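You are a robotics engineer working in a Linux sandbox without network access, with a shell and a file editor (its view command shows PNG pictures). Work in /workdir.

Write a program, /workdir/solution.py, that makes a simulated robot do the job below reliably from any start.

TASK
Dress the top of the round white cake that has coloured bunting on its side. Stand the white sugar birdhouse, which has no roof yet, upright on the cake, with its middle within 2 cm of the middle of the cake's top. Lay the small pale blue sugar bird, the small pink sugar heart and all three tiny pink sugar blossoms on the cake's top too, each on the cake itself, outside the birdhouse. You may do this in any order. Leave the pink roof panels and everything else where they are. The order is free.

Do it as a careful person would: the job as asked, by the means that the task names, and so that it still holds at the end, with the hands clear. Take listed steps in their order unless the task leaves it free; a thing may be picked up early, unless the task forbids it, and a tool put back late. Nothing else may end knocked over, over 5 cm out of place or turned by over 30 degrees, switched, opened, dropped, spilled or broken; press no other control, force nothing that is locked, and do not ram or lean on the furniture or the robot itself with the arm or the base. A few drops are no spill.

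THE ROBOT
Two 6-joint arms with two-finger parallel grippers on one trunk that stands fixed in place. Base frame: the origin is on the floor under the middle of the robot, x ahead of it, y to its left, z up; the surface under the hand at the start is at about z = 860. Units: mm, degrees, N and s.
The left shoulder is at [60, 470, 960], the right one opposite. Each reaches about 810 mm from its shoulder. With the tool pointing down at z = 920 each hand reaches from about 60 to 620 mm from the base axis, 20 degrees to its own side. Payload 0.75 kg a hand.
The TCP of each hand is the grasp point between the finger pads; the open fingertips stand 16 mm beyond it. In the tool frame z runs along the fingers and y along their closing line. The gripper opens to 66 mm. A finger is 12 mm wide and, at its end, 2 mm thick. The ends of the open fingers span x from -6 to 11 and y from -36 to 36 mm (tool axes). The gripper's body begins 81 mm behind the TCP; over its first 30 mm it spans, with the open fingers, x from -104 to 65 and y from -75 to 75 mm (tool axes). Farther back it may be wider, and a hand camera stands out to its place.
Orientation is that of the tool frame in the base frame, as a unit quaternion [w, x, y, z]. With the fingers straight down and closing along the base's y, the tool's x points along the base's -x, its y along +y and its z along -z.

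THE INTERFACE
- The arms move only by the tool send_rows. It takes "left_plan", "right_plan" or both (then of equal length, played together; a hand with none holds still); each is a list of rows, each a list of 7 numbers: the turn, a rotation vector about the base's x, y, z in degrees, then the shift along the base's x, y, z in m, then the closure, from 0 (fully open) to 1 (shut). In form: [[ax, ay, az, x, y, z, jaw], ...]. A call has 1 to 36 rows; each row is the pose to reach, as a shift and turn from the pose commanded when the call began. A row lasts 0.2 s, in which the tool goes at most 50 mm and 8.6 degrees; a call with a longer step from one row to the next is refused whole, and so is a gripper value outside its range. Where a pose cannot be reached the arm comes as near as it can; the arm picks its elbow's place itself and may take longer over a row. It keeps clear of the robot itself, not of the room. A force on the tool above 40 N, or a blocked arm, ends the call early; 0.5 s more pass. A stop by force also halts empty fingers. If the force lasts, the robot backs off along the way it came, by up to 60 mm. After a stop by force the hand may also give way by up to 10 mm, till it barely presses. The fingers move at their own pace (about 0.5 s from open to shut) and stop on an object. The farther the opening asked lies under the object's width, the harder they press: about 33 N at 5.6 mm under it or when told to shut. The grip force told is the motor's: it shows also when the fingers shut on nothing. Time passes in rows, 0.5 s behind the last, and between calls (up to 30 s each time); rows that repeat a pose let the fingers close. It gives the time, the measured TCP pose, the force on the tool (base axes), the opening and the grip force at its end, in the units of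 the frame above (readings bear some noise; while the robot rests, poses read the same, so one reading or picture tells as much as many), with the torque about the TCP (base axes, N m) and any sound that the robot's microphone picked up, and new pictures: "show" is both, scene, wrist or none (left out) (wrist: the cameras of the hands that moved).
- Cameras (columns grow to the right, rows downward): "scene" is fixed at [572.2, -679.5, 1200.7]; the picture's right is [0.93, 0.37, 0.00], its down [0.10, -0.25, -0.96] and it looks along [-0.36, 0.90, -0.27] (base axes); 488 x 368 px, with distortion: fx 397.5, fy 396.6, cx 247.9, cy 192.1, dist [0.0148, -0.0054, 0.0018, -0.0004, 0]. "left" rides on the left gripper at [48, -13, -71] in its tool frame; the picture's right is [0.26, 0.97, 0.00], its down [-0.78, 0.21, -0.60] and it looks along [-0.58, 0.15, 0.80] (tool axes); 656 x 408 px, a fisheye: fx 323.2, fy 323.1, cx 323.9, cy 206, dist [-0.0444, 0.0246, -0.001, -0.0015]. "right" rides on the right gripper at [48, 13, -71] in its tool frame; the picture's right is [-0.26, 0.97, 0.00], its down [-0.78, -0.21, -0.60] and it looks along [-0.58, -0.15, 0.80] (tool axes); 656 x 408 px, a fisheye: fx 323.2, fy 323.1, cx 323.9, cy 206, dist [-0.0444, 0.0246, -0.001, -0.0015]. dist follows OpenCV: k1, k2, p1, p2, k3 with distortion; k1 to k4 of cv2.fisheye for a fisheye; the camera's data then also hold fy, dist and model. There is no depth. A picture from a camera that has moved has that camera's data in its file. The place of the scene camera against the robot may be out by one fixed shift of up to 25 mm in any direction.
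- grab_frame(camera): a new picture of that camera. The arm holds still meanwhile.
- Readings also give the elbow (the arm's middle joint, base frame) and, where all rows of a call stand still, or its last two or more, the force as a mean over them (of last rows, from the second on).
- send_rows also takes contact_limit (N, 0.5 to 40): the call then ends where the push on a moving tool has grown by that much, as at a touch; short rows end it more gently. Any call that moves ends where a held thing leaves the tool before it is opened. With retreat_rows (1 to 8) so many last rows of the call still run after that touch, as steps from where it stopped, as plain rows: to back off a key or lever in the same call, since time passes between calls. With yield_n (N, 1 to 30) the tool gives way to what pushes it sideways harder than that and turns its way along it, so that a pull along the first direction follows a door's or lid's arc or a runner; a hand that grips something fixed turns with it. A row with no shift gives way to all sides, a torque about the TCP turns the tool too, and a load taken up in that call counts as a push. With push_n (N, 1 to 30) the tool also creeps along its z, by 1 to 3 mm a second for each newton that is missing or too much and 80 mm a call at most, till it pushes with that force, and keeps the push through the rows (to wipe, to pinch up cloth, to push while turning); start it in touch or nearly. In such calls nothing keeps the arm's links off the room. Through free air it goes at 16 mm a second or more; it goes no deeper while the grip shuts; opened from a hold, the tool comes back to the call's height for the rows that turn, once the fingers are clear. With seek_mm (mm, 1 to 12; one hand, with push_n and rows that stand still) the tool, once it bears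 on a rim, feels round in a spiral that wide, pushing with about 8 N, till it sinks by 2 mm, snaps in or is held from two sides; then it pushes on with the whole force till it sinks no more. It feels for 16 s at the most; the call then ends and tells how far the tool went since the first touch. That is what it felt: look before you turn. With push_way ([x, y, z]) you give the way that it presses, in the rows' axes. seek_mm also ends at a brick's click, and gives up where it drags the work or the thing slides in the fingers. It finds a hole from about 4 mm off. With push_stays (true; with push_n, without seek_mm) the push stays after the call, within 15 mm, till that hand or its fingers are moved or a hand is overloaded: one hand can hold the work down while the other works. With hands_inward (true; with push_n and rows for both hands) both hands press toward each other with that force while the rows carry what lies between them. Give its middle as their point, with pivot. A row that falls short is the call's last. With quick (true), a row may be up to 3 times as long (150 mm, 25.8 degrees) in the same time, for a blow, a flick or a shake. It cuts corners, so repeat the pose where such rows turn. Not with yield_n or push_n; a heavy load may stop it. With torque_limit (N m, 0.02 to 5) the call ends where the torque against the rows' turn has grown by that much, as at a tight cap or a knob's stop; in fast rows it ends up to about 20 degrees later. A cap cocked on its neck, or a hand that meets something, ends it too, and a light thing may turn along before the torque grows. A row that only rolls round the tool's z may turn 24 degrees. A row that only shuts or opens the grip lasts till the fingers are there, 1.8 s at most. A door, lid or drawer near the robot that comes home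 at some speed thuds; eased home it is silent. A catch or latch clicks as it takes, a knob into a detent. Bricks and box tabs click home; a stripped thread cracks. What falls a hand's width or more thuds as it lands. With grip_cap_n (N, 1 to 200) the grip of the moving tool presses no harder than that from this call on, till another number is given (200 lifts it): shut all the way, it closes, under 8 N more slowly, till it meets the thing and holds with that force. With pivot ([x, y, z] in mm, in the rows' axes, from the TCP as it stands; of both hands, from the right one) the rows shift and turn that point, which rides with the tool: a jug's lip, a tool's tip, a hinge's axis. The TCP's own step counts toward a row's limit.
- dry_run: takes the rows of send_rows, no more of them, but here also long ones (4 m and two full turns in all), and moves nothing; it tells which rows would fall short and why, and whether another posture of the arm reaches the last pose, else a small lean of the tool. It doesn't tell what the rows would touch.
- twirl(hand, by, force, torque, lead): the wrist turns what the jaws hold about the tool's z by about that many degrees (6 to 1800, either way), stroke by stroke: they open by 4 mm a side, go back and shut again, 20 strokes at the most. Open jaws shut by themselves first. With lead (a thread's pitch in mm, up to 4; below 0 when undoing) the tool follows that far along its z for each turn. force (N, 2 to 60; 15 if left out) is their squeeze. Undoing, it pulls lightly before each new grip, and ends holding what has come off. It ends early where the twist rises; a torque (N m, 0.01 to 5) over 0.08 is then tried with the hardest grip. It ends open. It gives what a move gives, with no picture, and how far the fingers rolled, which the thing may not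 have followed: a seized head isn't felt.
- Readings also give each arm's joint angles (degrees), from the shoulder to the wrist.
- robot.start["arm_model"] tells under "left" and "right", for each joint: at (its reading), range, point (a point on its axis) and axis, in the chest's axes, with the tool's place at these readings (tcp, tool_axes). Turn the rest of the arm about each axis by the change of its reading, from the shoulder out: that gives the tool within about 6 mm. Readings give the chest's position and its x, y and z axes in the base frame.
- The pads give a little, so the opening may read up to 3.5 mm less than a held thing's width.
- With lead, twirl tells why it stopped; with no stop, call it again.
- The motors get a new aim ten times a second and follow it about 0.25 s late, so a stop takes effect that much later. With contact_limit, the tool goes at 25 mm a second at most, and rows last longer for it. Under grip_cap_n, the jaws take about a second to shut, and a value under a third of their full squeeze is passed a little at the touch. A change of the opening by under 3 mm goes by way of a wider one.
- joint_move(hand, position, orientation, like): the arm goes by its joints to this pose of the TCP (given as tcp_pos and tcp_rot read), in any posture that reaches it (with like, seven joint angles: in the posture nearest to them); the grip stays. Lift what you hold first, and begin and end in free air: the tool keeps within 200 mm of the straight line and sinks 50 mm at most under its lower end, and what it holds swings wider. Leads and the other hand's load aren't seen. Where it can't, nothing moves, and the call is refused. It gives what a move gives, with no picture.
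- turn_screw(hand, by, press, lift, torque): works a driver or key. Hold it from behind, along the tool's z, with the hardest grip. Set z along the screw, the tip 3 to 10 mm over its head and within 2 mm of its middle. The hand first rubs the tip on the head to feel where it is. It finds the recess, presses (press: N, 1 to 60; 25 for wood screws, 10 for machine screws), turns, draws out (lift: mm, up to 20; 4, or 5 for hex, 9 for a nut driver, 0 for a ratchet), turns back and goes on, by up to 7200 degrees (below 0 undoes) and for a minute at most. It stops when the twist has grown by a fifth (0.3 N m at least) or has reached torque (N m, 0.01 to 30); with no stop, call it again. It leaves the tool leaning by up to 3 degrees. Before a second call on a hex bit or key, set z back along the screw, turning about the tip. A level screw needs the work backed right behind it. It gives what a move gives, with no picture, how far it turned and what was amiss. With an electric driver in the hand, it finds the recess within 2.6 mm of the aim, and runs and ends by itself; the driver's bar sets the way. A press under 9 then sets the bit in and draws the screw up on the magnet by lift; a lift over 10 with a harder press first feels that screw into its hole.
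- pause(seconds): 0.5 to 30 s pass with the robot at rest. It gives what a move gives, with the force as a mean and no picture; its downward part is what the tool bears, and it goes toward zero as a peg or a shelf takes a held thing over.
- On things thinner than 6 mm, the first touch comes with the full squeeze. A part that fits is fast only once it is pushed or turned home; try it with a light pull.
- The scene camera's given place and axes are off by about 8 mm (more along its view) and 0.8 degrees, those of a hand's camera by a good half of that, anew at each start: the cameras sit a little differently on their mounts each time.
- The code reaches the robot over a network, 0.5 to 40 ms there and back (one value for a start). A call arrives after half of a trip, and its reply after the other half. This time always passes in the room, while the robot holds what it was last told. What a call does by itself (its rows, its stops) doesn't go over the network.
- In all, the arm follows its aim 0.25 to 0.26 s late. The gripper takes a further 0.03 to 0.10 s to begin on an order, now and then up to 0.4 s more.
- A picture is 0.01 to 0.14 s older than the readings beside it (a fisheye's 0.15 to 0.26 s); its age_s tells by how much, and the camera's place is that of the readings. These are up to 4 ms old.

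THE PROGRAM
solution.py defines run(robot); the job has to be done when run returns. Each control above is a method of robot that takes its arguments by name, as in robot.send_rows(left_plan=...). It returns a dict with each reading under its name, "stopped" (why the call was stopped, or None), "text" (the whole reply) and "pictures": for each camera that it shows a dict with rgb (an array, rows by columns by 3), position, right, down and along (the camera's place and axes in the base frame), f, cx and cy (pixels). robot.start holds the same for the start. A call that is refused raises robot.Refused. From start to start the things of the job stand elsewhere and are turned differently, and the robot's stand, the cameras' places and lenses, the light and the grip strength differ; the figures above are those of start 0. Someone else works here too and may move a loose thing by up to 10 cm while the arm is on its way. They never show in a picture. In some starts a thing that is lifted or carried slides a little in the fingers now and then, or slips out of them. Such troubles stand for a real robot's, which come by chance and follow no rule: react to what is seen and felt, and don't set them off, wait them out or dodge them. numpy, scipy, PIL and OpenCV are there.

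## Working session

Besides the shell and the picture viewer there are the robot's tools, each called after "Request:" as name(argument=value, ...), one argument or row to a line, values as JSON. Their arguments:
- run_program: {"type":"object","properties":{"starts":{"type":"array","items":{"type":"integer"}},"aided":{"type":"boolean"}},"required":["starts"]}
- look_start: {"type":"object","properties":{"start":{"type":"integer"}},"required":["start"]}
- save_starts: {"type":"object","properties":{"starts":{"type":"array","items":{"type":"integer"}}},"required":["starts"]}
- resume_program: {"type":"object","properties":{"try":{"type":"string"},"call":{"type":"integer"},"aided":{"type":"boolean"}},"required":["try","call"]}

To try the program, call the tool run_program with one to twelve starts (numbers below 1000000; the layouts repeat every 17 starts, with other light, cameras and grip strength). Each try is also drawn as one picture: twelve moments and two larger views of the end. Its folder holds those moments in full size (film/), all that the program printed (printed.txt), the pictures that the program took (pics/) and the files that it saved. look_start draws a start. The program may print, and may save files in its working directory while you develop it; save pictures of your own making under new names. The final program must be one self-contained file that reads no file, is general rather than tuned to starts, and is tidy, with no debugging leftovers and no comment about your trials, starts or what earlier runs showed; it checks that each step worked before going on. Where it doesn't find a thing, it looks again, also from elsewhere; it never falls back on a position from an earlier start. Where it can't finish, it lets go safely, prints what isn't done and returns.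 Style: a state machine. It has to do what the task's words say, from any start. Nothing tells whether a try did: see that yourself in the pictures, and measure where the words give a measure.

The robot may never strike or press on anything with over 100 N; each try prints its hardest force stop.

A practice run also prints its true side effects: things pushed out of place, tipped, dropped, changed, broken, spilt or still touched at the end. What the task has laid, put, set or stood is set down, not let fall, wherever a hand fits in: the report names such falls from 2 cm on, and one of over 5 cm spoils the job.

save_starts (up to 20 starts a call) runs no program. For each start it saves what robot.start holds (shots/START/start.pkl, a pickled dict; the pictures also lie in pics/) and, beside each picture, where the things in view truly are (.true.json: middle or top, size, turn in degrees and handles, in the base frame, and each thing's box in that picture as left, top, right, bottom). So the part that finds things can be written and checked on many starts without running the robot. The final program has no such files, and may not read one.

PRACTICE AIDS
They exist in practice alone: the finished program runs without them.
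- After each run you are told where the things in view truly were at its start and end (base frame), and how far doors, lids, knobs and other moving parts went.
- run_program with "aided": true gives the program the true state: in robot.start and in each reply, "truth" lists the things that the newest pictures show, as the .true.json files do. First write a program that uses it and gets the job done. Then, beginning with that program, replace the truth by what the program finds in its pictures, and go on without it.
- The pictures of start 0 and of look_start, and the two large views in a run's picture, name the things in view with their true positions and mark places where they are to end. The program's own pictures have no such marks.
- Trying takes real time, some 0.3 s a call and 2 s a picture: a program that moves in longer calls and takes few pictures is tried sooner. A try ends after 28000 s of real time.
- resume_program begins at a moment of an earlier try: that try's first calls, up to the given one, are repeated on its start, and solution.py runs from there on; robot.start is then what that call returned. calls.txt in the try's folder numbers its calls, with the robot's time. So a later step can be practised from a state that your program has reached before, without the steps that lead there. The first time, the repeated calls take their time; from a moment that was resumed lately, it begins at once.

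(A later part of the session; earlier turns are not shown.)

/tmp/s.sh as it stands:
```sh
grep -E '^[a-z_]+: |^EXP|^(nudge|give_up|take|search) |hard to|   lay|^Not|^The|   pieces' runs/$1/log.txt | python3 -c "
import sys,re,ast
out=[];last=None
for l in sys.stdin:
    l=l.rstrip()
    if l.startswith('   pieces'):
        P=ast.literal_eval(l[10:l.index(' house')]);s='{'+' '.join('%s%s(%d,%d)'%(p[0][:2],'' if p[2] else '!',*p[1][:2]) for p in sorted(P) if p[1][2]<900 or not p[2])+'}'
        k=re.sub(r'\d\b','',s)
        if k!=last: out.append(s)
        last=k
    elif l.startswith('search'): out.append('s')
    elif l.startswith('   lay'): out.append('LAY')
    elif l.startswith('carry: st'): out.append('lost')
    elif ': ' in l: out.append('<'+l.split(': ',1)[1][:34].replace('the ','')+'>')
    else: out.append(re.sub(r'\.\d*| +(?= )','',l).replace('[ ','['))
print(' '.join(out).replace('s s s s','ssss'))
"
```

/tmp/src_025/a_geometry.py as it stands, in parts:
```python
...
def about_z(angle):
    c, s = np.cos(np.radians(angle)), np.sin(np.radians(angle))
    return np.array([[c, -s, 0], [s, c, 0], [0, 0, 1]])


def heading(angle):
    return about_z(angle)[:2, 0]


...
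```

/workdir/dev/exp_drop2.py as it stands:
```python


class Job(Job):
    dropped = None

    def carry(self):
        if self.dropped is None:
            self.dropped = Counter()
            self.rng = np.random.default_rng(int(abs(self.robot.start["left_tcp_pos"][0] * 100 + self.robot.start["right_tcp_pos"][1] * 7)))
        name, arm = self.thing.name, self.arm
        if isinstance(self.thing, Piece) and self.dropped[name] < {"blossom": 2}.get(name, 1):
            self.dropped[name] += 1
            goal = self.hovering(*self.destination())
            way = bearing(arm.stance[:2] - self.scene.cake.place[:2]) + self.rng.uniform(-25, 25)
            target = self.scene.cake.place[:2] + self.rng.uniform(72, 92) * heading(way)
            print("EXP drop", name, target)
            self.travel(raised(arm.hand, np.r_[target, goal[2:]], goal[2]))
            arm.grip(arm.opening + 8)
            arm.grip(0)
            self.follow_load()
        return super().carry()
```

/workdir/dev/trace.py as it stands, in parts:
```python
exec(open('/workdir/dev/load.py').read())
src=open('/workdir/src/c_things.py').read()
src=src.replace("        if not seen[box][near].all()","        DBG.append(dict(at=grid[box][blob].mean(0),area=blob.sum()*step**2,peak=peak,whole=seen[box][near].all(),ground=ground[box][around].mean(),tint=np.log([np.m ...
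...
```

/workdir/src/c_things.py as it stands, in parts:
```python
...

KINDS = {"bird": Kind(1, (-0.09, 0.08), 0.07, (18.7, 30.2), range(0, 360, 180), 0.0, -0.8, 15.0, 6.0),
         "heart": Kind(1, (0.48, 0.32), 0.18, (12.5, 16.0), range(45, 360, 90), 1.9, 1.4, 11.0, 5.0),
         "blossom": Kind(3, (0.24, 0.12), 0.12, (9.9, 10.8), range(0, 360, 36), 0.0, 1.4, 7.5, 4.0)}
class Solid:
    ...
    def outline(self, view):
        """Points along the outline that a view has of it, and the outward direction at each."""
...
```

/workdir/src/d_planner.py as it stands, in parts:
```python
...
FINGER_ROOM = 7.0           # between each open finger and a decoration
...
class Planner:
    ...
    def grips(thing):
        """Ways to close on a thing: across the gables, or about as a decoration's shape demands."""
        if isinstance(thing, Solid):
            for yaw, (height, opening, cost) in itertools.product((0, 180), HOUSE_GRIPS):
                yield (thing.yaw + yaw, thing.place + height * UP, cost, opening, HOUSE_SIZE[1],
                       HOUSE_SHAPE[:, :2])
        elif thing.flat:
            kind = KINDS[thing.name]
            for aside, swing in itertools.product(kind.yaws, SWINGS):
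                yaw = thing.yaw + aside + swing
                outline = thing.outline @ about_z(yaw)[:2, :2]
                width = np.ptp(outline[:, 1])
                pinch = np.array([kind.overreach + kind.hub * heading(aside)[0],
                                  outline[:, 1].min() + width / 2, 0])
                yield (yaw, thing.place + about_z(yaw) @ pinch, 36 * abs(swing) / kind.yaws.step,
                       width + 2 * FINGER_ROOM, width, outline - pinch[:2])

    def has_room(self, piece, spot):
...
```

View /tmp/a.png

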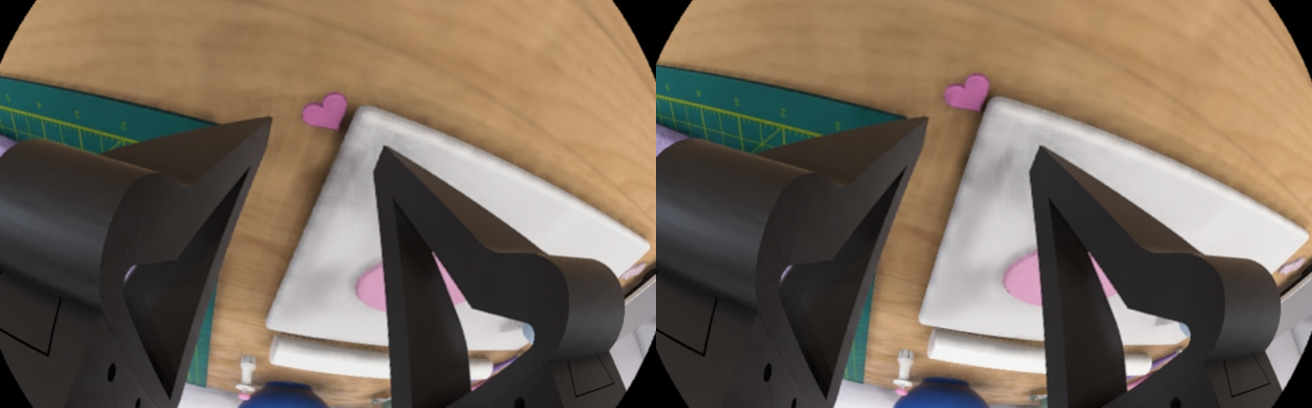

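```bash
cd /workdir; python - <<'E'
def sub(f,a,b,n=1):
    s=open(f).read(); assert s.count(a)>=1,(f,a); assert n==0 or s.count(a)==n,(a,s.count(a)); open(f,'w').write(s.replace(a,b))
f='src/c_things.py'
sub(f,"1.9, 1.4, 11.0","1.6, 1.6, 11.0")
sub(f,"0.0, -0.8, 15.0","0.0, -1.0, 15.0")
f='src/d_planner.py'
sub(f,'''                width = np.ptp(outline[:, 1])
                pinch = np.array([kind.overreach + kind.hub * heading(aside)[0],
                                  outline[:, 1].min() + width / 2, 0])
                yield (yaw, thing.place + about_z(yaw) @ pinch, 36 * abs(swing) / kind.yaws.step,
                       width + 2 * FINGER_ROOM, width, outline - pinch[:2])
''','''                width, hub = np.ptp(outline[:, 1]), kind.hub * heading(aside)[0]
                pinch = np.array([hub + kind.overreach, outline[:, 1].min() + width / 2, 0])
                misfit = 36 * abs(swing) / kind.yaws.step + 2 * (hub < 0)   # a hub behind is less sure
                yield (yaw, thing.place + about_z(yaw) @ pinch, misfit, width + 2 * FINGER_ROOM,
                       width, outline - pinch[:2])
''')
E
python /tmp/t9.py 012_start{2,3,5,14,15,13,7,10,17,23} 009_start{1,4,8,9,11,12,16}; sed -i 's/{"blossom": 2}.get(name, 1)/1/' dev/exp_drop2.py;  ./build.sh dev dev/exp_drop2.py
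```

```text
start2 bi:l0, he:l8, bl:l15, bl:r0, bl:r8, house56:r15 
start3 bi:l0, he:l0, bl:l8, bl:r8, bl:r15, house22:r31 awk8 
start5 bi:l0, he:l15, bl:l8, bl:r15, bl:r0, house22:r8 
start14 bi:l15, he:l8, bl:l15, bl:r8 awk6, bl:r0, house22:r8 
start15 bi:l38 awk10, he:l8, bl:l15, bl:r15, bl:r0, house22:r15 
start13 bi:l0, he:l8, bl:l15, bl:r0, ASIDE[ 435. -240.] house22:r8, bl:r8, house22:r8 
start7 bi:l15, he:l0 c3, bl:l15, bl:r8, ASIDE[ 465. -240.] house22:r8, bl:r8, house22:r8 
start10 bi:l0, he:l15, bl:l15, bl:r8, bl:r15, house22:r8 
start17 bi:l0, he:l8, bl:l15, bl:r0, bl:r8, house22:r15 
start23 bi:l8, he:l8, bl:l15, bl:r21, bl:r0, house22:r15 
start1 bi:l0, he:l21, bl:l8, bl:r8, bl:r26, house22:r21 
start4 bi:l15, he:l15, bl:l8, bl:r0, bl:r8, house22:r15 
start8 bi:l0, he:l8, bl:l15, bl:r0, bl:r0, house22:r8 
start9 bi:l8, he:l15, bl:l15, bl:r15, bl:r8, house22:r26 
start11 bi:l0, he:l8, bl:l15, bl:r8, bl:r8, house22:r8 
start12 bi:l0, he:l8, bl:l15, bl:r15, bl:r0, house22:r8 
start16 bi:l0, he:l8, bl:l15, bl:r0, bl:r21, house22:r15 
1808 lines
```

Request:
run_program(
  starts=[1,2,3,7,9,14,15,21],
)

```text
start 1: the program ran to its end; ended at 660 s after 254 calls; force stops 0; side effects: sugar heart was dropped, not set down; sugar heart was let fall 8 cm into its place; picture: runs/027_start1/film.png
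truly, at the start (base frame, mm): sugar bird middle [363.0, 326.0, 862.0], turned 58.0 degrees; display cake top top [340.0, 50.0, 960.0], turned -90.0 degrees; sugar blossom middle [235.0, -180.0, 862.0], turned 166.0 degrees; sugar blossom middle [296.0, -180.0, 862.0], turned -172.0 degrees; sugar blossom middle [409.0, 167.0, 862.0], turned 37.0 degrees; sugar heart middle [332.0, 160.0, 861.0], turned 104.0 degrees; sugar birdhouse middle [387.0, -236.0, 905.0], turned 0.0 degrees; display cake middle [340.0, 50.0, 910.0], turned -90.0 degrees; sugar roof panel middle [642.0, -103.0, 877.0], turned -84.0 degrees
truly, at the end (base frame, mm): sugar bird middle [290.0, 69.0, 962.0], turned -142.0 degrees; display cake top top [339.0, 48.0, 960.0], turned -90.0 degrees; sugar blossom middle [364.0, 5.0, 962.0], turned 167.0 degrees; sugar blossom middle [312.0, 6.0, 962.0], turned -120.0 degrees; sugar blossom middle [389.0, 46.0, 962.0], turned 84.0 degrees; sugar heart middle [369.0, 92.0, 961.0], turned 142.0 degrees; sugar birdhouse middle [340.0, 54.0, 1005.0], turned 61.0 degrees
truly, parts that move: plunger button slides from 0 (shut) to 5 (open) mm: -0 at the start, -0 to -0 on the way, -0 at the end; turntable plate turns from 0 (shut) to 360 (open) degrees: -0 at the start, -0 to -0 on the way, -0 at the end
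The cake is dressed.

start 2: the program ran to its end; ended at 1811 s after 498 calls; force stops 0; side effects: sugar heart tipped; sugar heart on the floor; sugar heart was dropped, not set down; picture: runs/027_start2/film.png
truly, at the start (base frame, mm): sugar bird middle [492.0, 254.0, 862.0], turned 4.0 degrees; display cake top top [340.0, 0.0, 960.0], turned -90.0 degrees; sugar blossom middle [428.0, -231.0, 862.0], turned -125.0 degrees; sugar blossom middle [255.0, -219.0, 862.0], turned 166.0 degrees; sugar blossom middle [345.0, 295.0, 862.0], turned 173.0 degrees; sugar heart middle [258.0, 172.0, 861.0], turned 99.0 degrees; sugar birdhouse middle [477.0, -70.0, 905.0], turned 0.0 degrees; display cake middle [340.0, 0.0, 910.0], turned -90.0 degrees; sugar perch middle [602.0, 245.0, 880.0], turned -90.0 degrees
truly, at the end (base frame, mm): sugar bird middle [392.0, -16.0, 962.0], turned -156.0 degrees; display cake top top [340.0, 0.0, 960.0], turned -90.0 degrees; sugar blossom middle [315.0, -43.0, 962.0], turned 167.0 degrees; sugar blossom middle [306.0, 36.0, 962.0], turned -169.0 degrees; sugar birdhouse middle [342.0, 2.0, 1005.0], turned 55.0 degrees
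truly, parts that move: plunger button slides from 0 (shut) to 5 (open) mm: -0 at the start, -0 to -0 on the way, -0 at the end; turntable plate turns from 0 (shut) to 360 (open) degrees: -0 at the start, -0 to -0 on the way, -0 at the end; kitchen scale tare button slides from 0 (shut) to 2 (open) mm: -0 at the start, -0 to -0 on the way, -0 at the end
Not done, or not seen done: heart

start 3: the program ran to its end; ended at 924 s after 331 calls; force stops 1, the hardest at 44 N; side effects: sugar heart was dropped, not set down; sugar heart was let fall 9 cm into its place; picture: runs/027_start3/film.png
truly, at the start (base frame, mm): sugar bird middle [465.0, 319.0, 862.0], turned 65.0 degrees; display cake top top [340.0, 50.0, 960.0], turned -90.0 degrees; sugar blossom middle [386.0, -229.0, 862.0], turned 106.0 degrees; sugar blossom middle [462.0, -161.0, 862.0], turned -64.0 degrees; sugar blossom middle [457.0, 284.0, 862.0], turned 14.0 degrees; sugar heart middle [346.0, 281.0, 861.0], turned -48.0 degrees; sugar birdhouse middle [374.0, -83.0, 905.0], turned 0.0 degrees; display cake middle [340.0, 50.0, 910.0], turned -90.0 degrees; drying pad middle [635.0, 245.0, 869.0], turned -94.0 degrees; sugar roof panel middle [642.0, -103.0, 877.0], turned -84.0 degrees
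truly, at the end (base frame, mm): sugar bird middle [292.0, 65.0, 962.0], turned -141.0 degrees; display cake top top [340.0, 45.0, 960.0], turned -91.0 degrees; sugar blossom middle [313.0, 4.0, 962.0], turned 131.0 degrees; sugar blossom middle [362.0, 1.0, 962.0], turned -85.0 degrees; sugar blossom middle [386.0, 32.0, 962.0], turned 47.0 degrees; sugar heart middle [366.0, 90.0, 961.0], turned -84.0 degrees; sugar birdhouse middle [340.0, 49.0, 1005.0], turned -121.0 degrees
truly, parts that move: plunger button slides from 0 (shut) to 5 (open) mm: -0 at the start, -0 to -0 on the way, -0 at the end; turntable plate turns from 0 (shut) to 360 (open) degrees: -0 at the start, -0 to -0 on the way, -0 at the end
The cake is dressed.

start 7: the program ran to its end; ended at 637 s after 259 calls; force stops 0; side effects: none; picture: runs/027_start7/film.png
truly, at the start (base frame, mm): sugar bird middle [423.0, 130.0, 862.0], turned -25.0 degrees; display cake top top [340.0, 0.0, 960.0], turned -90.0 degrees; sugar blossom middle [243.0, -71.0, 862.0], turned -93.0 degrees; sugar blossom middle [480.0, 241.0, 862.0], turned -19.0 degrees; sugar heart middle [259.0, 153.0, 861.0], turned -173.0 degrees; sugar birdhouse middle [459.0, -151.0, 905.0], turned 0.0 degrees; display cake middle [340.0, 0.0, 910.0], turned -90.0 degrees; sugar perch middle [602.0, 245.0, 880.0], turned -90.0 degrees; drying pad middle [635.0, 195.0, 869.0], turned -94.0 degrees; sugar disc middle [660.0, 197.0, 876.0], turned -90.0 degrees
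truly, at the end (base frame, mm): sugar bird middle [289.0, 12.0, 962.0], turned 126.0 degrees; display cake top top [340.0, 0.0, 960.0], turned -90.0 degrees; sugar blossom middle [362.0, -43.0, 962.0], turned -83.0 degrees; sugar blossom middle [317.0, -44.0, 962.0], turned -136.0 degrees; sugar blossom middle [316.0, 45.0, 962.0], turned -119.0 degrees; sugar heart middle [391.0, -8.0, 961.0], turned 164.0 degrees; sugar birdhouse middle [341.0, -4.0, 1005.0], turned 57.0 degrees
truly, parts that move: plunger button slides from 0 (shut) to 5 (open) mm: -0 at the start, -0 to -0 on the way, -0 at the end; turntable plate turns from 0 (shut) to 360 (open) degrees: -0 at the start, -0 to -0 on the way, -0 at the end
The cake is dressed.

start 9: the program ran to its end; ended at 1712 s after 467 calls; force stops 0; side effects: none; picture: runs/027_start9/film.png
truly, at the start (base frame, mm): sugar bird middle [438.0, 194.0, 862.0], turned 88.0 degrees; display cake top top [390.0, 0.0, 960.0], turned -90.0 degrees; sugar blossom middle [402.0, -278.0, 862.0], turned -72.0 degrees; sugar blossom middle [505.0, 139.0, 862.0], turned -20.0 degrees; sugar heart middle [376.0, 179.0, 861.0], turned -33.0 degrees; sugar birdhouse middle [547.0, -99.0, 905.0], turned 0.0 degrees; display cake middle [390.0, 0.0, 910.0], turned -90.0 degrees
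truly, at the end (base frame, mm): sugar bird middle [361.0, 35.0, 962.0], turned 15.0 degrees; display cake top top [390.0, 0.0, 960.0], turned -90.0 degrees; sugar blossom middle [435.0, 51.0, 962.0], turned -44.0 degrees; sugar heart middle [440.0, -30.0, 961.0], turned -98.0 degrees; sugar birdhouse middle [383.0, 1.0, 1005.0], turned 54.0 degrees
truly, parts that move: turntable plate turns from 0 (shut) to 360 (open) degrees: -0 at the start, -0 to -0 on the way, -0 at the end; plunger button slides from 0 (shut) to 5 (open) mm: -0 at the start, -0 to -0 on the way, -0 at the end; kitchen scale tare button slides from 0 (shut) to 2 (open) mm: -0 at the start, -0 to -0 on the way, -0 at the end
Not done, or not seen done: blossom

start 14: the program ran to its end; ended at 615 s after 252 calls; force stops 0; side effects: perch tipped; picture: runs/027_start14/film.png
truly, at the start (base frame, mm): sugar bird middle [507.0, 89.0, 862.0], turned -56.0 degrees; display cake top top [340.0, 0.0, 960.0], turned -90.0 degrees; sugar blossom middle [290.0, 287.0, 862.0], turned -159.0 degrees; sugar heart middle [518.0, 207.0, 861.0], turned 90.0 degrees; sugar birdhouse middle [475.0, -194.0, 905.0], turned 0.0 degrees; display cake middle [340.0, 0.0, 910.0], turned -90.0 degrees; kitchen scale tare button middle [524.0, 680.0, 879.0], slid to -0.0 (shut 0.0, open 2.0); dried paste offcut middle [541.0, 624.0, 862.0], turned -55.0 degrees; gum paste ball middle [600.0, 530.0, 884.0]; kitchen scale middle [610.0, 735.0, 869.0], turned -90.0 degrees
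truly, at the end (base frame, mm): sugar bird middle [296.0, 15.0, 962.0], turned -77.0 degrees; display cake top top [339.0, -1.0, 960.0], turned -91.0 degrees; sugar blossom middle [315.0, -45.0, 962.0], turned -136.0 degrees; sugar blossom middle [365.0, 45.0, 962.0], turned -115.0 degrees; sugar heart middle [381.0, -19.0, 961.0], turned 175.0 degrees; sugar birdhouse middle [339.0, 0.0, 1005.0], turned 51.0 degrees
truly, parts that move: kitchen scale tare button slides from 0 (shut) to 2 (open) mm: -0 at the start, -0 to -0 on the way, -0 at the end; plunger button slides from 0 (shut) to 5 (open) mm: -0 at the start, -0 to -0 on the way, -0 at the end; turntable plate turns from 0 (shut) to 360 (open) degrees: -0 at the start, -0 to -0 on the way, -0 at the end
The cake is dressed.

start 15: the program ran to its end; ended at 1670 s after 444 calls; force stops 0; side effects: sugar heart was dropped, not set down; sugar heart was let fall 11 cm into its place; picture: runs/027_start15/film.png
truly, at the start (base frame, mm): sugar bird middle [371.0, 112.0, 862.0], turned 34.0 degrees; display cake top top [340.0, 0.0, 960.0], turned -90.0 degrees; sugar blossom middle [339.0, -292.0, 862.0], turned -123.0 degrees; sugar blossom middle [400.0, -252.0, 862.0], turned -149.0 degrees; sugar blossom middle [477.0, 128.0, 862.0], turned -152.0 degrees; sugar heart middle [403.0, 150.0, 861.0], turned 62.0 degrees; sugar birdhouse middle [451.0, -305.0, 905.0], turned 0.0 degrees; display cake middle [340.0, 0.0, 910.0], turned -90.0 degrees
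truly, at the end (base frame, mm): sugar bird middle [302.0, 21.0, 962.0], turned -57.0 degrees; display cake top top [340.0, 0.0, 960.0], turned -90.0 degrees; sugar blossom middle [314.0, -43.0, 962.0], turned -124.0 degrees; sugar heart middle [432.0, -6.0, 861.0], turned 42.0 degrees; sugar birdhouse middle [338.0, 1.0, 1005.0], turned 75.0 degrees
truly, parts that move: plunger button slides from 0 (shut) to 5 (open) mm: -0 at the start, -0 to -0 on the way, -0 at the end; turntable plate turns from 0 (shut) to 360 (open) degrees: -0 at the start, -0 to -0 on the way, -0 at the end; kitchen scale tare button slides from 0 (shut) to 2 (open) mm: -0 at the start, -0 to -0 on the way, -0 at the end
Not done, or not seen done: heart

start 21: the program ran to its end; ended at 637 s after 248 calls; force stops 0; side effects: blossom was dropped, not set down; sugar blossom was let fall 8 cm into its place; picture: runs/027_start21/film.png
truly, at the start (base frame, mm): sugar bird middle [422.0, 124.0, 862.0], turned 33.0 degrees; display cake top top [340.0, 0.0, 960.0], turned -90.0 degrees; sugar blossom middle [301.0, -209.0, 862.0], turned 55.0 degrees; sugar blossom middle [512.0, 257.0, 862.0], turned -107.0 degrees; sugar heart middle [263.0, 134.0, 861.0], turned -84.0 degrees; sugar birdhouse middle [441.0, -316.0, 905.0], turned 0.0 degrees; display cake middle [340.0, 0.0, 910.0], turned -90.0 degrees; sugar roof panel middle [642.0, -153.0, 877.0], turned -84.0 degrees; drying pad middle [645.0, -195.0, 869.0], turned -87.0 degrees; sugar roof panel middle [648.0, -237.0, 877.0], turned -93.0 degrees; sugar perch middle [602.0, 245.0, 880.0], turned -90.0 degrees
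truly, at the end (base frame, mm): sugar bird middle [298.0, 16.0, 962.0], turned -76.0 degrees; display cake top top [339.0, -1.0, 960.0], turned -90.0 degrees; sugar blossom middle [363.0, -52.0, 962.0], turned 59.0 degrees; sugar blossom middle [313.0, -45.0, 962.0], turned 96.0 degrees; sugar blossom middle [365.0, 42.0, 962.0], turned -104.0 degrees; sugar heart middle [388.0, -15.0, 961.0], turned -101.0 degrees; sugar birdhouse middle [337.0, 3.0, 1005.0], turned 61.0 degrees
truly, parts that move: plunger button slides from 0 (shut) to 5 (open) mm: -0 at the start, -0 to -0 on the way, -0 at the end; turntable plate turns from 0 (shut) to 360 (open) degrees: -0 at the start, -0 to -0 on the way, -0 at the end
The cake is dressed.
```

```bash
cd /workdir; for s in 1 2 3 7 9 14 15 21; do echo "== $s"; bash /tmp/s.sh 027_start$s | cut -c1-1700; done; grep -hE 'stroke|nudged' runs/027_*/log.txt
```

```text
== 1
{bi(367,324) bl(243,-180) bl(302,-180) bl(414,167) he(335,159)} take bird [368 322 882 14 0] EXP drop bird [377 125] <bird has left fingers> {bl(243,-180) bl(302,-180) bl(416,168) he(337,160)} take heart [337 159 882 -119 21] EXP drop heart [364 131] <heart has left fingers> {bi!(400,163) bl(243,-180) bl(302,-180) bl(416,168)} take blossom [242 -181 882 60 8] EXP drop blossom [308 -30] <blossom has left fingers> {bi!(400,163) bl(301,-182) bl(314,-36) bl(416,168)} <blossom isn't under hand> {bi!(400,163) bl(301,-182) bl(416,168)} take blossom [303 -181 882 10 8] LAY {bi!(400,163) bl(416,168)} take bird [397 161 882 -134 8] LAY {bl(266,-118) bl(416,168) he(364,133)} take blossom [415 166 882 -107 8] LAY {bl(266,-118) he(364,132)} take blossom [265 -123 882 57 15] LAY {he(364,132)} nudge heart [380 129 882 -100 31] {he(321,139)} take heart [320 139 882 -83 21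] LAY {} take birdhouse [393 -236 973 -1 21] LAY The birdhouse is hard to see where it was set down s s s The cake is dressed
== 2
{bi(494,256) bl(263,-222) bl(348,298) bl(435,-232) he(261,173)} take bird [492 255 882 -40 0] EXP drop bird [396 53] <bird has left fingers> {bi(363,88) bl(263,-222) bl(348,298) bl(435,-232) he(261,173)} take heart [262 172 882 -34 0] EXP drop heart [288 54] <heart has left fingers> {bi(361,88) bl(263,-222) bl(347,297) bl(435,-232)} take blossom [350 297 882 -41 0] EXP drop blossom [344 78] <blossom has left fingers> {bi(361,88) bl(263,-222) bl(324,117) bl(435,-232)} take blossom [325 115 882 -55 15] LAY {bi(361,88) bl(263,-222) bl(435,-232)} take blossom [262 -219 882 60 0] LAY {bi(361,88) bl(435,-232)} take blossom [435 -230 882 18 8] LAY {bi(361,88)} nudge bird [386 84 882 -100 26] {bi(319,92)} nudge bird [341 95 882 -80 26] {bi(279,85)} take bird [277 85 882 -25 21] LAY {} ssss ssss ssss ssss ssss ssss ssss ssss s s take birdhouse [476 -74 973 0 15] LAY ssss ssss ssss ssss ssss ssss ssss ssss s s take birdhouse [465 -147 973 30 15] LAY ssss ssss ssss ssss ssss ssss ssss ssss s s take birdhouse [466 -148 973 29 15] LAY ssss ssss ssss ssss ssss ssss ssss ssss s s s <heart>
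== 3
{bi(471,317) bl(392,-231) bl(463,284) bl(468,-162) he(353,282)} take bird [470 315 882 21 0] EXP drop bird [386 122] <bird has left fingers> {bi(374,133) bl(392,-231) bl(463,283) bl(468,-162) he(353,282)} <heart isn't under hand> {bi(374,133) bl(392,-231) bl(463,284) bl(468,-162)} take blossom [464 283 882 -21 0] EXP drop blossom [401 106] <blossom has left fingers> {bi(375,133) bl(392,-231) bl(468,-162)} take blossom [469 -161 882 79 15] LAY {bi(375,133) bl(392,-231)} take blossom [392 -230 882 32 8] LAY {bi(375,133)} nudge bird [396 120 882 -120 26] {bi(343,162) bl!(403,111)} take bird [341 163 882 -61 15] LAY {bl!(402,110)} nudge blossom [415 100 882 -140 26] <stopped in row 9 (left hand): > nudge blossom [415 100 882 -140 26] {bl(375,143)} take blossom [373 142 882 -102 21] LAY {} ssss s s {he(378,352)} take heart [379 351 882 -101 0] EXP drop heart [349 133] <heart has left fingers> {he(349,137)} take heart [347 137 882 -104 38] <stopped in row 4 (left hand): > <heart can't be taken as it is> nudge heart [334 131 882 -90 26] {he(302,127)} take heart [304 125 882 -60 21] LAY {} <birdhouse isn't under hand> take birdhouse [370 -95 973 181 26] LAY The birdhouse is hard to see where it was set down s s s The cake is dressed
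== 7
{bi(420,126) bl(240,-73) bl(433,-110) bl(481,237) he(260,150)} take bird [418 128 882 -70 15] EXP drop bird [391 50] <bird has left fingers> {bl(240,-73) bl(433,-110) bl(480,237) he(260,150)} take heart [261 150 882 51 0] EXP drop heart [315 75] <heart has left fingers> {bi(381,89) bl(241,-73) bl(433,-110) bl(480,237) he(315,80)} take bird [384 91 882 -113 15] LAY {bl(241,-72) bl(433,-110) bl(480,237) he(316,81)} take blossom [481 236 882 -20 0] EXP drop blossom [387 56] <blossom has left fingers> {bl(241,-72) bl(412,76) bl(433,-110) he(317,80)} take blossom [410 75 882 -119 15] LAY {bl(241,-72) bl(433,-110) he(316,80)} take blossom [242 -73 882 49 8] LAY {bl(436,-110) he(316,80)} nudge heart [300 75 882 -70 26] {bl(436,-110) he(358,89)} take heart [360 90 882 -128 26] LAY {bl(436,-110)} take birdhouse [455 -155 973 -1 8] LAY take blossom [437 -108 882 115 8] LAY {} take birdhouse [465 -240 973 29 8] LAY The cake is dressed
== 9
{bi(435,192) bl(404,-280) bl(468,-139) bl(499,140) he(370,181)} <bird isn't under hand> {bi(431,244) bl(404,-280) bl(468,-139) bl(499,139) he(370,181)} take bird [432 242 882 47 8] EXP drop bird [404 76] <bird has left fingers> {bl(404,-280) bl(468,-139) bl(499,139) he(370,181)} take heart [373 180 882 -79 8] EXP drop heart [408 76 ] <heart has left fingers> {bi(355,124) bl(404,-280) bl(468,-139) bl(499,140) he(409,94)} take bird [353 124 882 -76 8] LAY {bl(404,-280) bl(468,-139) bl(499,140) he(408,95)} take heart [409 93 882 -74 26] LAY <stopped in row 2 (left hand): > {bl(404,-280) bl(468,-139) bl(495,139)} take blossom [499 138 882 -54 8] EXP drop blossom [446 35] <blossom has left fingers> {bl(404,-280) bl(468,-139)} take blossom [468 -139 882 59 15] LAY {bl(404,-280)} take blossom [404 -279 882 37 8] LAY {} ssss ssss ssss ssss ssss ssss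 ssss ssss s s take birdhouse [546 -100 973 -0 26] LAY ssss ssss ssss ssss ssss ssss ssss ssss s s take birdhouse [528 -178 973 29 15] LAY ssss ssss ssss ssss ssss ssss ssss ssss s s take birdhouse [527 -180 973 29 15] LAY ssss ssss ssss ssss ssss ssss ssss ssss s s s <blossom>
== 14
{bi(507,84) bl(295,282) bl(393,-111) bl(462,-322) he(520,201)} take bird [507 85 882 -101 15] EXP drop bird [408 43] <bird has left fingers> {bl(295,282) bl(393,-111) bl(462,-322) he(520,201)} take heart [523 198 882 -44 0] EXP drop heart [388 60] <heart has left fingers> {bi(414,123) bl(295,282) bl(393,-111) bl(462,-322) he(529,-128)} take bird [412 125 882 -67 15] LAY {bl(295,282) bl(393,-111) bl(462,-322) he(532,-129)} take blossom [295 283 882 -51 8] EXP drop blossom [309 66] <blossom has left fingers> {bl!(310,72) bl(393,-111) bl(462,-322) he(532,-129)} take blossom [395 -110 882 113 0] LAY {bl!(310,72) bl(462,-322) he(531,-129)} take heart [531 -130 882 -44 26] <fingers missed heart> take heart [524 -136 882 -51 21] LAY {bl!(310,72) bl(462,-322)} take blossom [463 -322 882 10 8] LAY {bl!(310,72)} nudge blossom [296 67 882 -60 26] {bl(352,95)} take blossom [352 93 882 -96 15] LAY {} take birdhouse [474 -199 973 -1 8] LAY The cake is dressed
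== 15
{bi(373,109) bl(341,-293) bl(403,-254) bl(480,128) he(405,149)} <heart isn't under hand> {bi(373,109) bl(341,-293) bl(403,-254) bl(479,128) he(451,183)} take heart [454 184 882 5 0] EXP drop heart [398 53] <heart has left fingers> {bi(373,110) bl(341,-293) bl(403,-254) bl(479,128)} take blossom [480 127 882 -46 0] EXP drop blossom [415 42] <blossom has left fingers> {bi(373,110) bl(341,-293) bl!(398,61) bl(403,-254)} take bird [377 111 882 -169 38] <fingers missed bird> {bi(378,110) bl(341,-293) bl!(400,62) bl(403,-254) he(435,-3)} <bird can't be taken as it is> {bi(360,108) bl(341,-293) bl!(400,62) bl(403,-254) he(435,-3)} take blossom [403 -252 882 -40 15] LAY {bi(360,108) bl(342,-291) bl!(400,62) he(435,-3)} take blossom [342 -293 882 20 0] LAY {bi(360,108) bl!(400,62) he(435,-3)} nudge bird [336 99 882 -70 21] {bi(399,128) bl!(400,62) he(435,-3)} take bird [399 130 882 -48 26] EXP drop bird [385 80] <bird has left fingers> {bl!(400,61) he(435,-4)} nudge blossom [410 51 882 -140 26] {bi!(365,103) he!(435,-4)} nudge bird [385 91 882 -120 21] {bi(351,114) bl(354,95) he!(435,-4)} take bird [352 115 882 -120 8] LAY {bl(354,96) he!(435,-4)} take blossom [361 89 882 -105 21] LAY {he!(435,-4)} take birdhouse [453 -306 973 -0 15] LAY take birdhouse [332 -11 1073 77 15] LAY take birdhouse [346 -179 973 45 15] LAY take birdhouse [335 -13 1073 76 15] LAY take birdhouse [347 -181 973 45 15] LAY ssss ssss s {he(435,-7)} ssss s <heart can't be taken as it is> s s s <heart can't be taken as it is> ssss ssss ssss ssss ssss ssss ssss ssss s s s <heart>
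== 21
{bi(425,121) bl(304,-209) bl(486,-173) bl(515,259) he(268,134)} take bird [427 123 882 -178 15] EXP drop bird [385 74] <bird has left fingers> {bi(392,84) bl(304,-209) bl(486,-173) bl(515,259) he(268,134)} take bird [392 86 882 -109 21] LAY {bl(304,-209) bl(486,-173) bl(515,259) he(269,135)} take heart [269 135 882 -39 15] EXP drop heart [286 63] <heart has left fingers> {bl(304,-209) bl(486,-173) bl(515,259) he(283,63)} take heart [284 64 882 -46 21] LAY {bl(304,-209) bl(486,-173) bl(515,259)} take blossom [516 257 882 -34 8] EXP drop blossom [401 58 ] <blossom has left fingers> {bl(304,-209) bl!(400,60) bl(486,-173)} <blossom isn't under hand> {bl(304,-209) bl!(400,60) bl(427,-169)} take blossom [428 -168 882 55 0] LAY {bl(304,-209) bl!(400,60)} take blossom [305 -210 882 54 8] lost {bl!(400,60)} <blossom isn't under hand> {} s {bl!(401,60)} nudge blossom [412 51 882 -140 31] {bl(380,78)} take blossom [379 76 882 -115 21] LAY {} take birdhouse [444 -316 973 -1 15] LAY The cake is dressed
   stroke [ 380.83  129.23  860.   -100.     26.  ] [-56.13   9.9    0.     0.     0.  ] [364.06 132.19 860.  ] True
   nudged [ 8.48 -2.67 -0.63] [15.3, -8.5, 4.9]
   stroke [295.74  67.18 860.   -60.    26.  ] [49.36 28.5   0.    0.    0.  ] [310.31  72.13 860.  ] False
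   nudged [-1.97 -2.36 -0.25] [-12.3, 7.0, 4.5]
   stroke [339.12  96.19 860.   -60.    31.  ] [49.36 28.5   0.    0.    0.  ] [358.09 107.14 860.  ] True
   nudged [-1.3  -1.25  0.16] [-12.5, 8.1, 2.8]
   stroke [ 410.69   50.99  860.   -140.     26.  ] [-36.64  43.66   0.     0.     0.  ] [400.26  61.07 860.  ] False
   nudged [ 2.67 -5.09 -0.8 ] [13.0, -13.0, 6.2]
   stroke [ 386.11   95.17  860.   -110.     15.  ] [-32.89  11.97   0.     0.     0.  ] [365.04 102.84 860.  ] False
   nudged [ 5.74 -0.81  0.09] [14.7, -12.7, 3.0]
   stroke [ 385.54   83.87  860.   -100.     26.  ] [-56.13   9.9    0.     0.     0.  ] [362.3   87.97 860.  ] True
   nudged [10.43 -3.29  0.08] [19.0, -12.3, 7.0]
   stroke [341.52  95.55 860.   -80.    26.  ] [-56.13  -9.9    0.     0.     0.  ] [317.78  91.37 860.  ] True
   nudged [10.86  0.27  0.02] [16.0, -7.7, 3.9]
   stroke [ 411.81   50.53  860.   -140.     31.  ] [-36.64  43.66   0.     0.     0.  ] [401.57  60.39 860.  ] False
   nudged [ 5.77 -4.26  0.25] [19.0, -15.7, 5.4]
   stroke [ 395.44  120.69  860.   -120.     26.  ] [-49.36  28.5    0.     0.     0.  ] [373.72 133.23 860.  ] True
   nudged [ 8.21 -3.51 -0.7 ] [17.1, -9.9, 5.7]
   stroke [ 414.69   99.94  860.   -140.     26.  ] [-36.64  43.66   0.     0.     0.  ] [404.59 109.64 860.  ] False
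   stroke [ 414.69   99.94  860.   -140.     26.  ] [-36.64  43.66   0.     0.     0.  ] [404.59 109.64 860.  ] False
   nudged [ 2.89 -5.79 -0.31] [14.0, -11.3, 7.9]
   stroke [363.6 130.9 860.  -90.   26. ] [-57.   0.   0.   0.   0.] [348.56 130.9  860.  ] False
   nudged [ 7.03 -2.63 -0.1 ] [14.3, -7.9, 5.2]
   stroke [298.79  74.5  860.   -70.    26.  ] [53.56 19.5   0.    0.    0.  ] [313.3   79.79 860.  ] True
   nudged [-2.54 -2.29  0.15] [-15.3, 10.4, 5.7]
```

```bash
cd /workdir; grep -B12 -A12 'stopped in row 9' runs/027_start3/log.txt | grep -v 'house fit' | cut -c1-260; echo; grep -B12 -A8 'stopped in row 2' runs/027_start9/log.txt | grep -v 'house fit' | cut -c1-260; grep -A25 'EXP drop blossom' runs/027_start9/log.txt | grep -v 'house fit' | cut -c1-200; grep -B12 -A3 'missed the heart' runs/027_start14/log.txt | grep -v 'house fit' | cut -c1-200;
```

```text
   [pic 33 call 149 t 392.6]
choose bird [ 302.   70. 1020. -100.    0.]
   pieces [('blossom', [368.0, 6.0, 960.0], 1), ('blossom', [321.0, 9.0, 960.0], 1), ('blossom', [402.0, 110.0, 860.0], 0), ('bird', [302.0, 68.0, 960.0], 1)] house [381.71 -84.43 860.  ] cake [346.94  49.75 860.  ]
approach blossom [ 302.   70. 1020. -100.    0.]
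   [pic 34 call 150 t 403.9]
align blossom [ 458.  139.  977. -140.   26.]
   [pic 35 call 153 t 420.2]
nudge blossom [ 415.  100.  882. -140.   26.]
   stroke [ 414.69   99.94  860.   -140.     26.  ] [-36.64  43.66   0.     0.     0.  ] [404.59 109.64 860.  ] False
nudge: stopped in row 9 (left hand): the force on the tool passed its limit at 44 N (the readings are from after the stop); the commanded pose is now the measured one
recover blossom [ 415.  100.  952. -140.   26.]
   [pic 36 call 159 t 435.9]
choose blossom [ 427.  121. 1027. -140.   26.]
   pieces [('blossom', [369.0, 4.0, 960.0], 1), ('blossom', [321.0, 7.0, 960.0], 1), ('blossom', [405.0, 110.0, 860.0], 0), ('bird', [303.0, 67.0, 960.0], 1)] house [381.71 -84.43 860.  ] cake [347.41  47.91 860.  ]
approach blossom [ 427.  121. 1027. -140.   26.]
   [pic 37 call 160 t 445.1]
align blossom [ 466.  147.  977. -140.   31.]
   [pic 38 call 163 t 461.8]
nudge blossom [ 415.  100.  882. -140.   26.]

   lower 9 [-0.82 -0.64 -0.64] 5.7
   lower 5 [-1.92 -1.27  0.86] 6.5
   touch 3 -0.8 [-1.58 -1.3   0.86] 7.6 247.7
   touch 2 -0.9 [-1.48 -1.3   0.86] 9.4 248.6
   close 13.6 6.1 [-0.76 -1.09  0.84] 5.3 252.0
   close 13.6 6.0 [-0.76 -1.09  0.84] 6.4 252.9
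   width 13.6 14.1 [-0.76 -1.09 -0.94]
carry heart [408.  93. 873. -75.  26.]
   [pic 25 call 100 t 258.9]
lower heart [428. -21. 977. -60.  26.]
   lay [428.28 -21.07 960.  ] [428.28 -21.07 960.   -60.    26.  ] 13.5
lower: stopped in row 2 (left hand): the held thing left the tool; the commanded pose is now the measured one
recover heart [427. -20. 968. -60.  26.]
   [pic 26 call 106 t 267.1]
choose heart [ 415.    1. 1028.  -60.   26.]
   pieces [('blossom', [495.0, 139.0, 860.0], 1), ('blossom', [404.0, -280.0, 860.0], 1), ('blossom', [468.0, -139.0, 860.0], 1), ('bird', [353.0, 36.0, 960.0], 1), ('heart', [434.0, -29.0, 960.0], 1)] house [541.98 -99.56 860.  ] cake [383.52  -1.14 860.  ]
approach blossom [ 415.    1. 1028.  -60.   26.]
   [pic 27 call 107 t 272.7]
EXP drop blossom [446.77  35.16]
carry: the blossom has left the fingers
recover blossom [431.  53. 977. -80.   8.]
   [pic 29 call 125 t 307.8]
choose blossom [ 414.   78. 1037.  -80.    8.]
   pieces [('blossom', [404.0, -280.0, 860.0], 1), ('blossom', [468.0, -139.0, 860.0], 1), ('bird', [354.0, 38.0, 960.0], 1), ('heart', [434.0, -28.0, 960.0], 1)] house [541.13 -98.18 860.  ] cake [38
approach blossom [ 414.   78. 1037.  -80.    8.]
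   [pic 30 call 127 t 320.2]
align blossom [ 452. -164.  977.   57.   15.]
   [pic 31 call 130 t 327.8]
   moved [-0.91  0.83  0.  ] [ 467.08 -138.27  860.     60.15   15.  ] gap 12.9
take blossom [ 468. -139.  882.   59.   15.]
   lower 14 [-1.36  1.93 -0.82] 5.6
   lower 9 [-1.81  1.57  0.29] 6.2
   lower 5 [-1.67 -0.61 -3.07] 2.0
   touch 2 -0.4 [-0.4  -0.3  -3.07] 6.8 332.0
   touch 2 -0.4 [-0.2  -0.3  -3.07] 9.8 332.9
   close 9.5 10.6 [ 1.32 -1.36 -3.18] 6.9 336.4
   close 9.5 10.3 [ 1.32 -1.36 -3.18] 5.7 337.4
   width 9.5 10.3 [ 1.32 -1.36 -0.5 ]
carry blossom [ 467. -138.  878.   60.   15.]
   [pic 32 call 139 t 343.1]
   moved [ 0.98 -0.09  0.  ] [ 531.57 -129.91  860.    -43.9    26.  ] gap 6.8
take heart [ 531. -130.  882.  -44.   26.]
   lower 14 [-0.78  0.31 -2.04] 6.9
   lower 9 [-0.71 -0.11 -0.74] 5.7
   lower 5 [ 0.91 -1.13 -1.78] 3.9
   touch 3 3.0 [ 1.23 -0.9  -1.78] 9.3 324.4
   touch 4 3.0 [ 1.23 -0.9  -1.78] 7.0 325.7
   touch 4 3.0 [ 1.22 -0.88 -1.78] 9.6 327.0
   close 0.1 19.4 [ 1.84 -1.28 -2.34] 8.7 330.1
   close 0.1 18.1 [ 1.73 -1.28 -2.14] 1.7 331.1
   width 0.1 13.5 [ 1.73 -1.28  2.66]
take: the fingers missed the heart
recover heart [ 532. -130.  865.  -44.   26.]
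   [pic 29 call 139 t 338.4]
```

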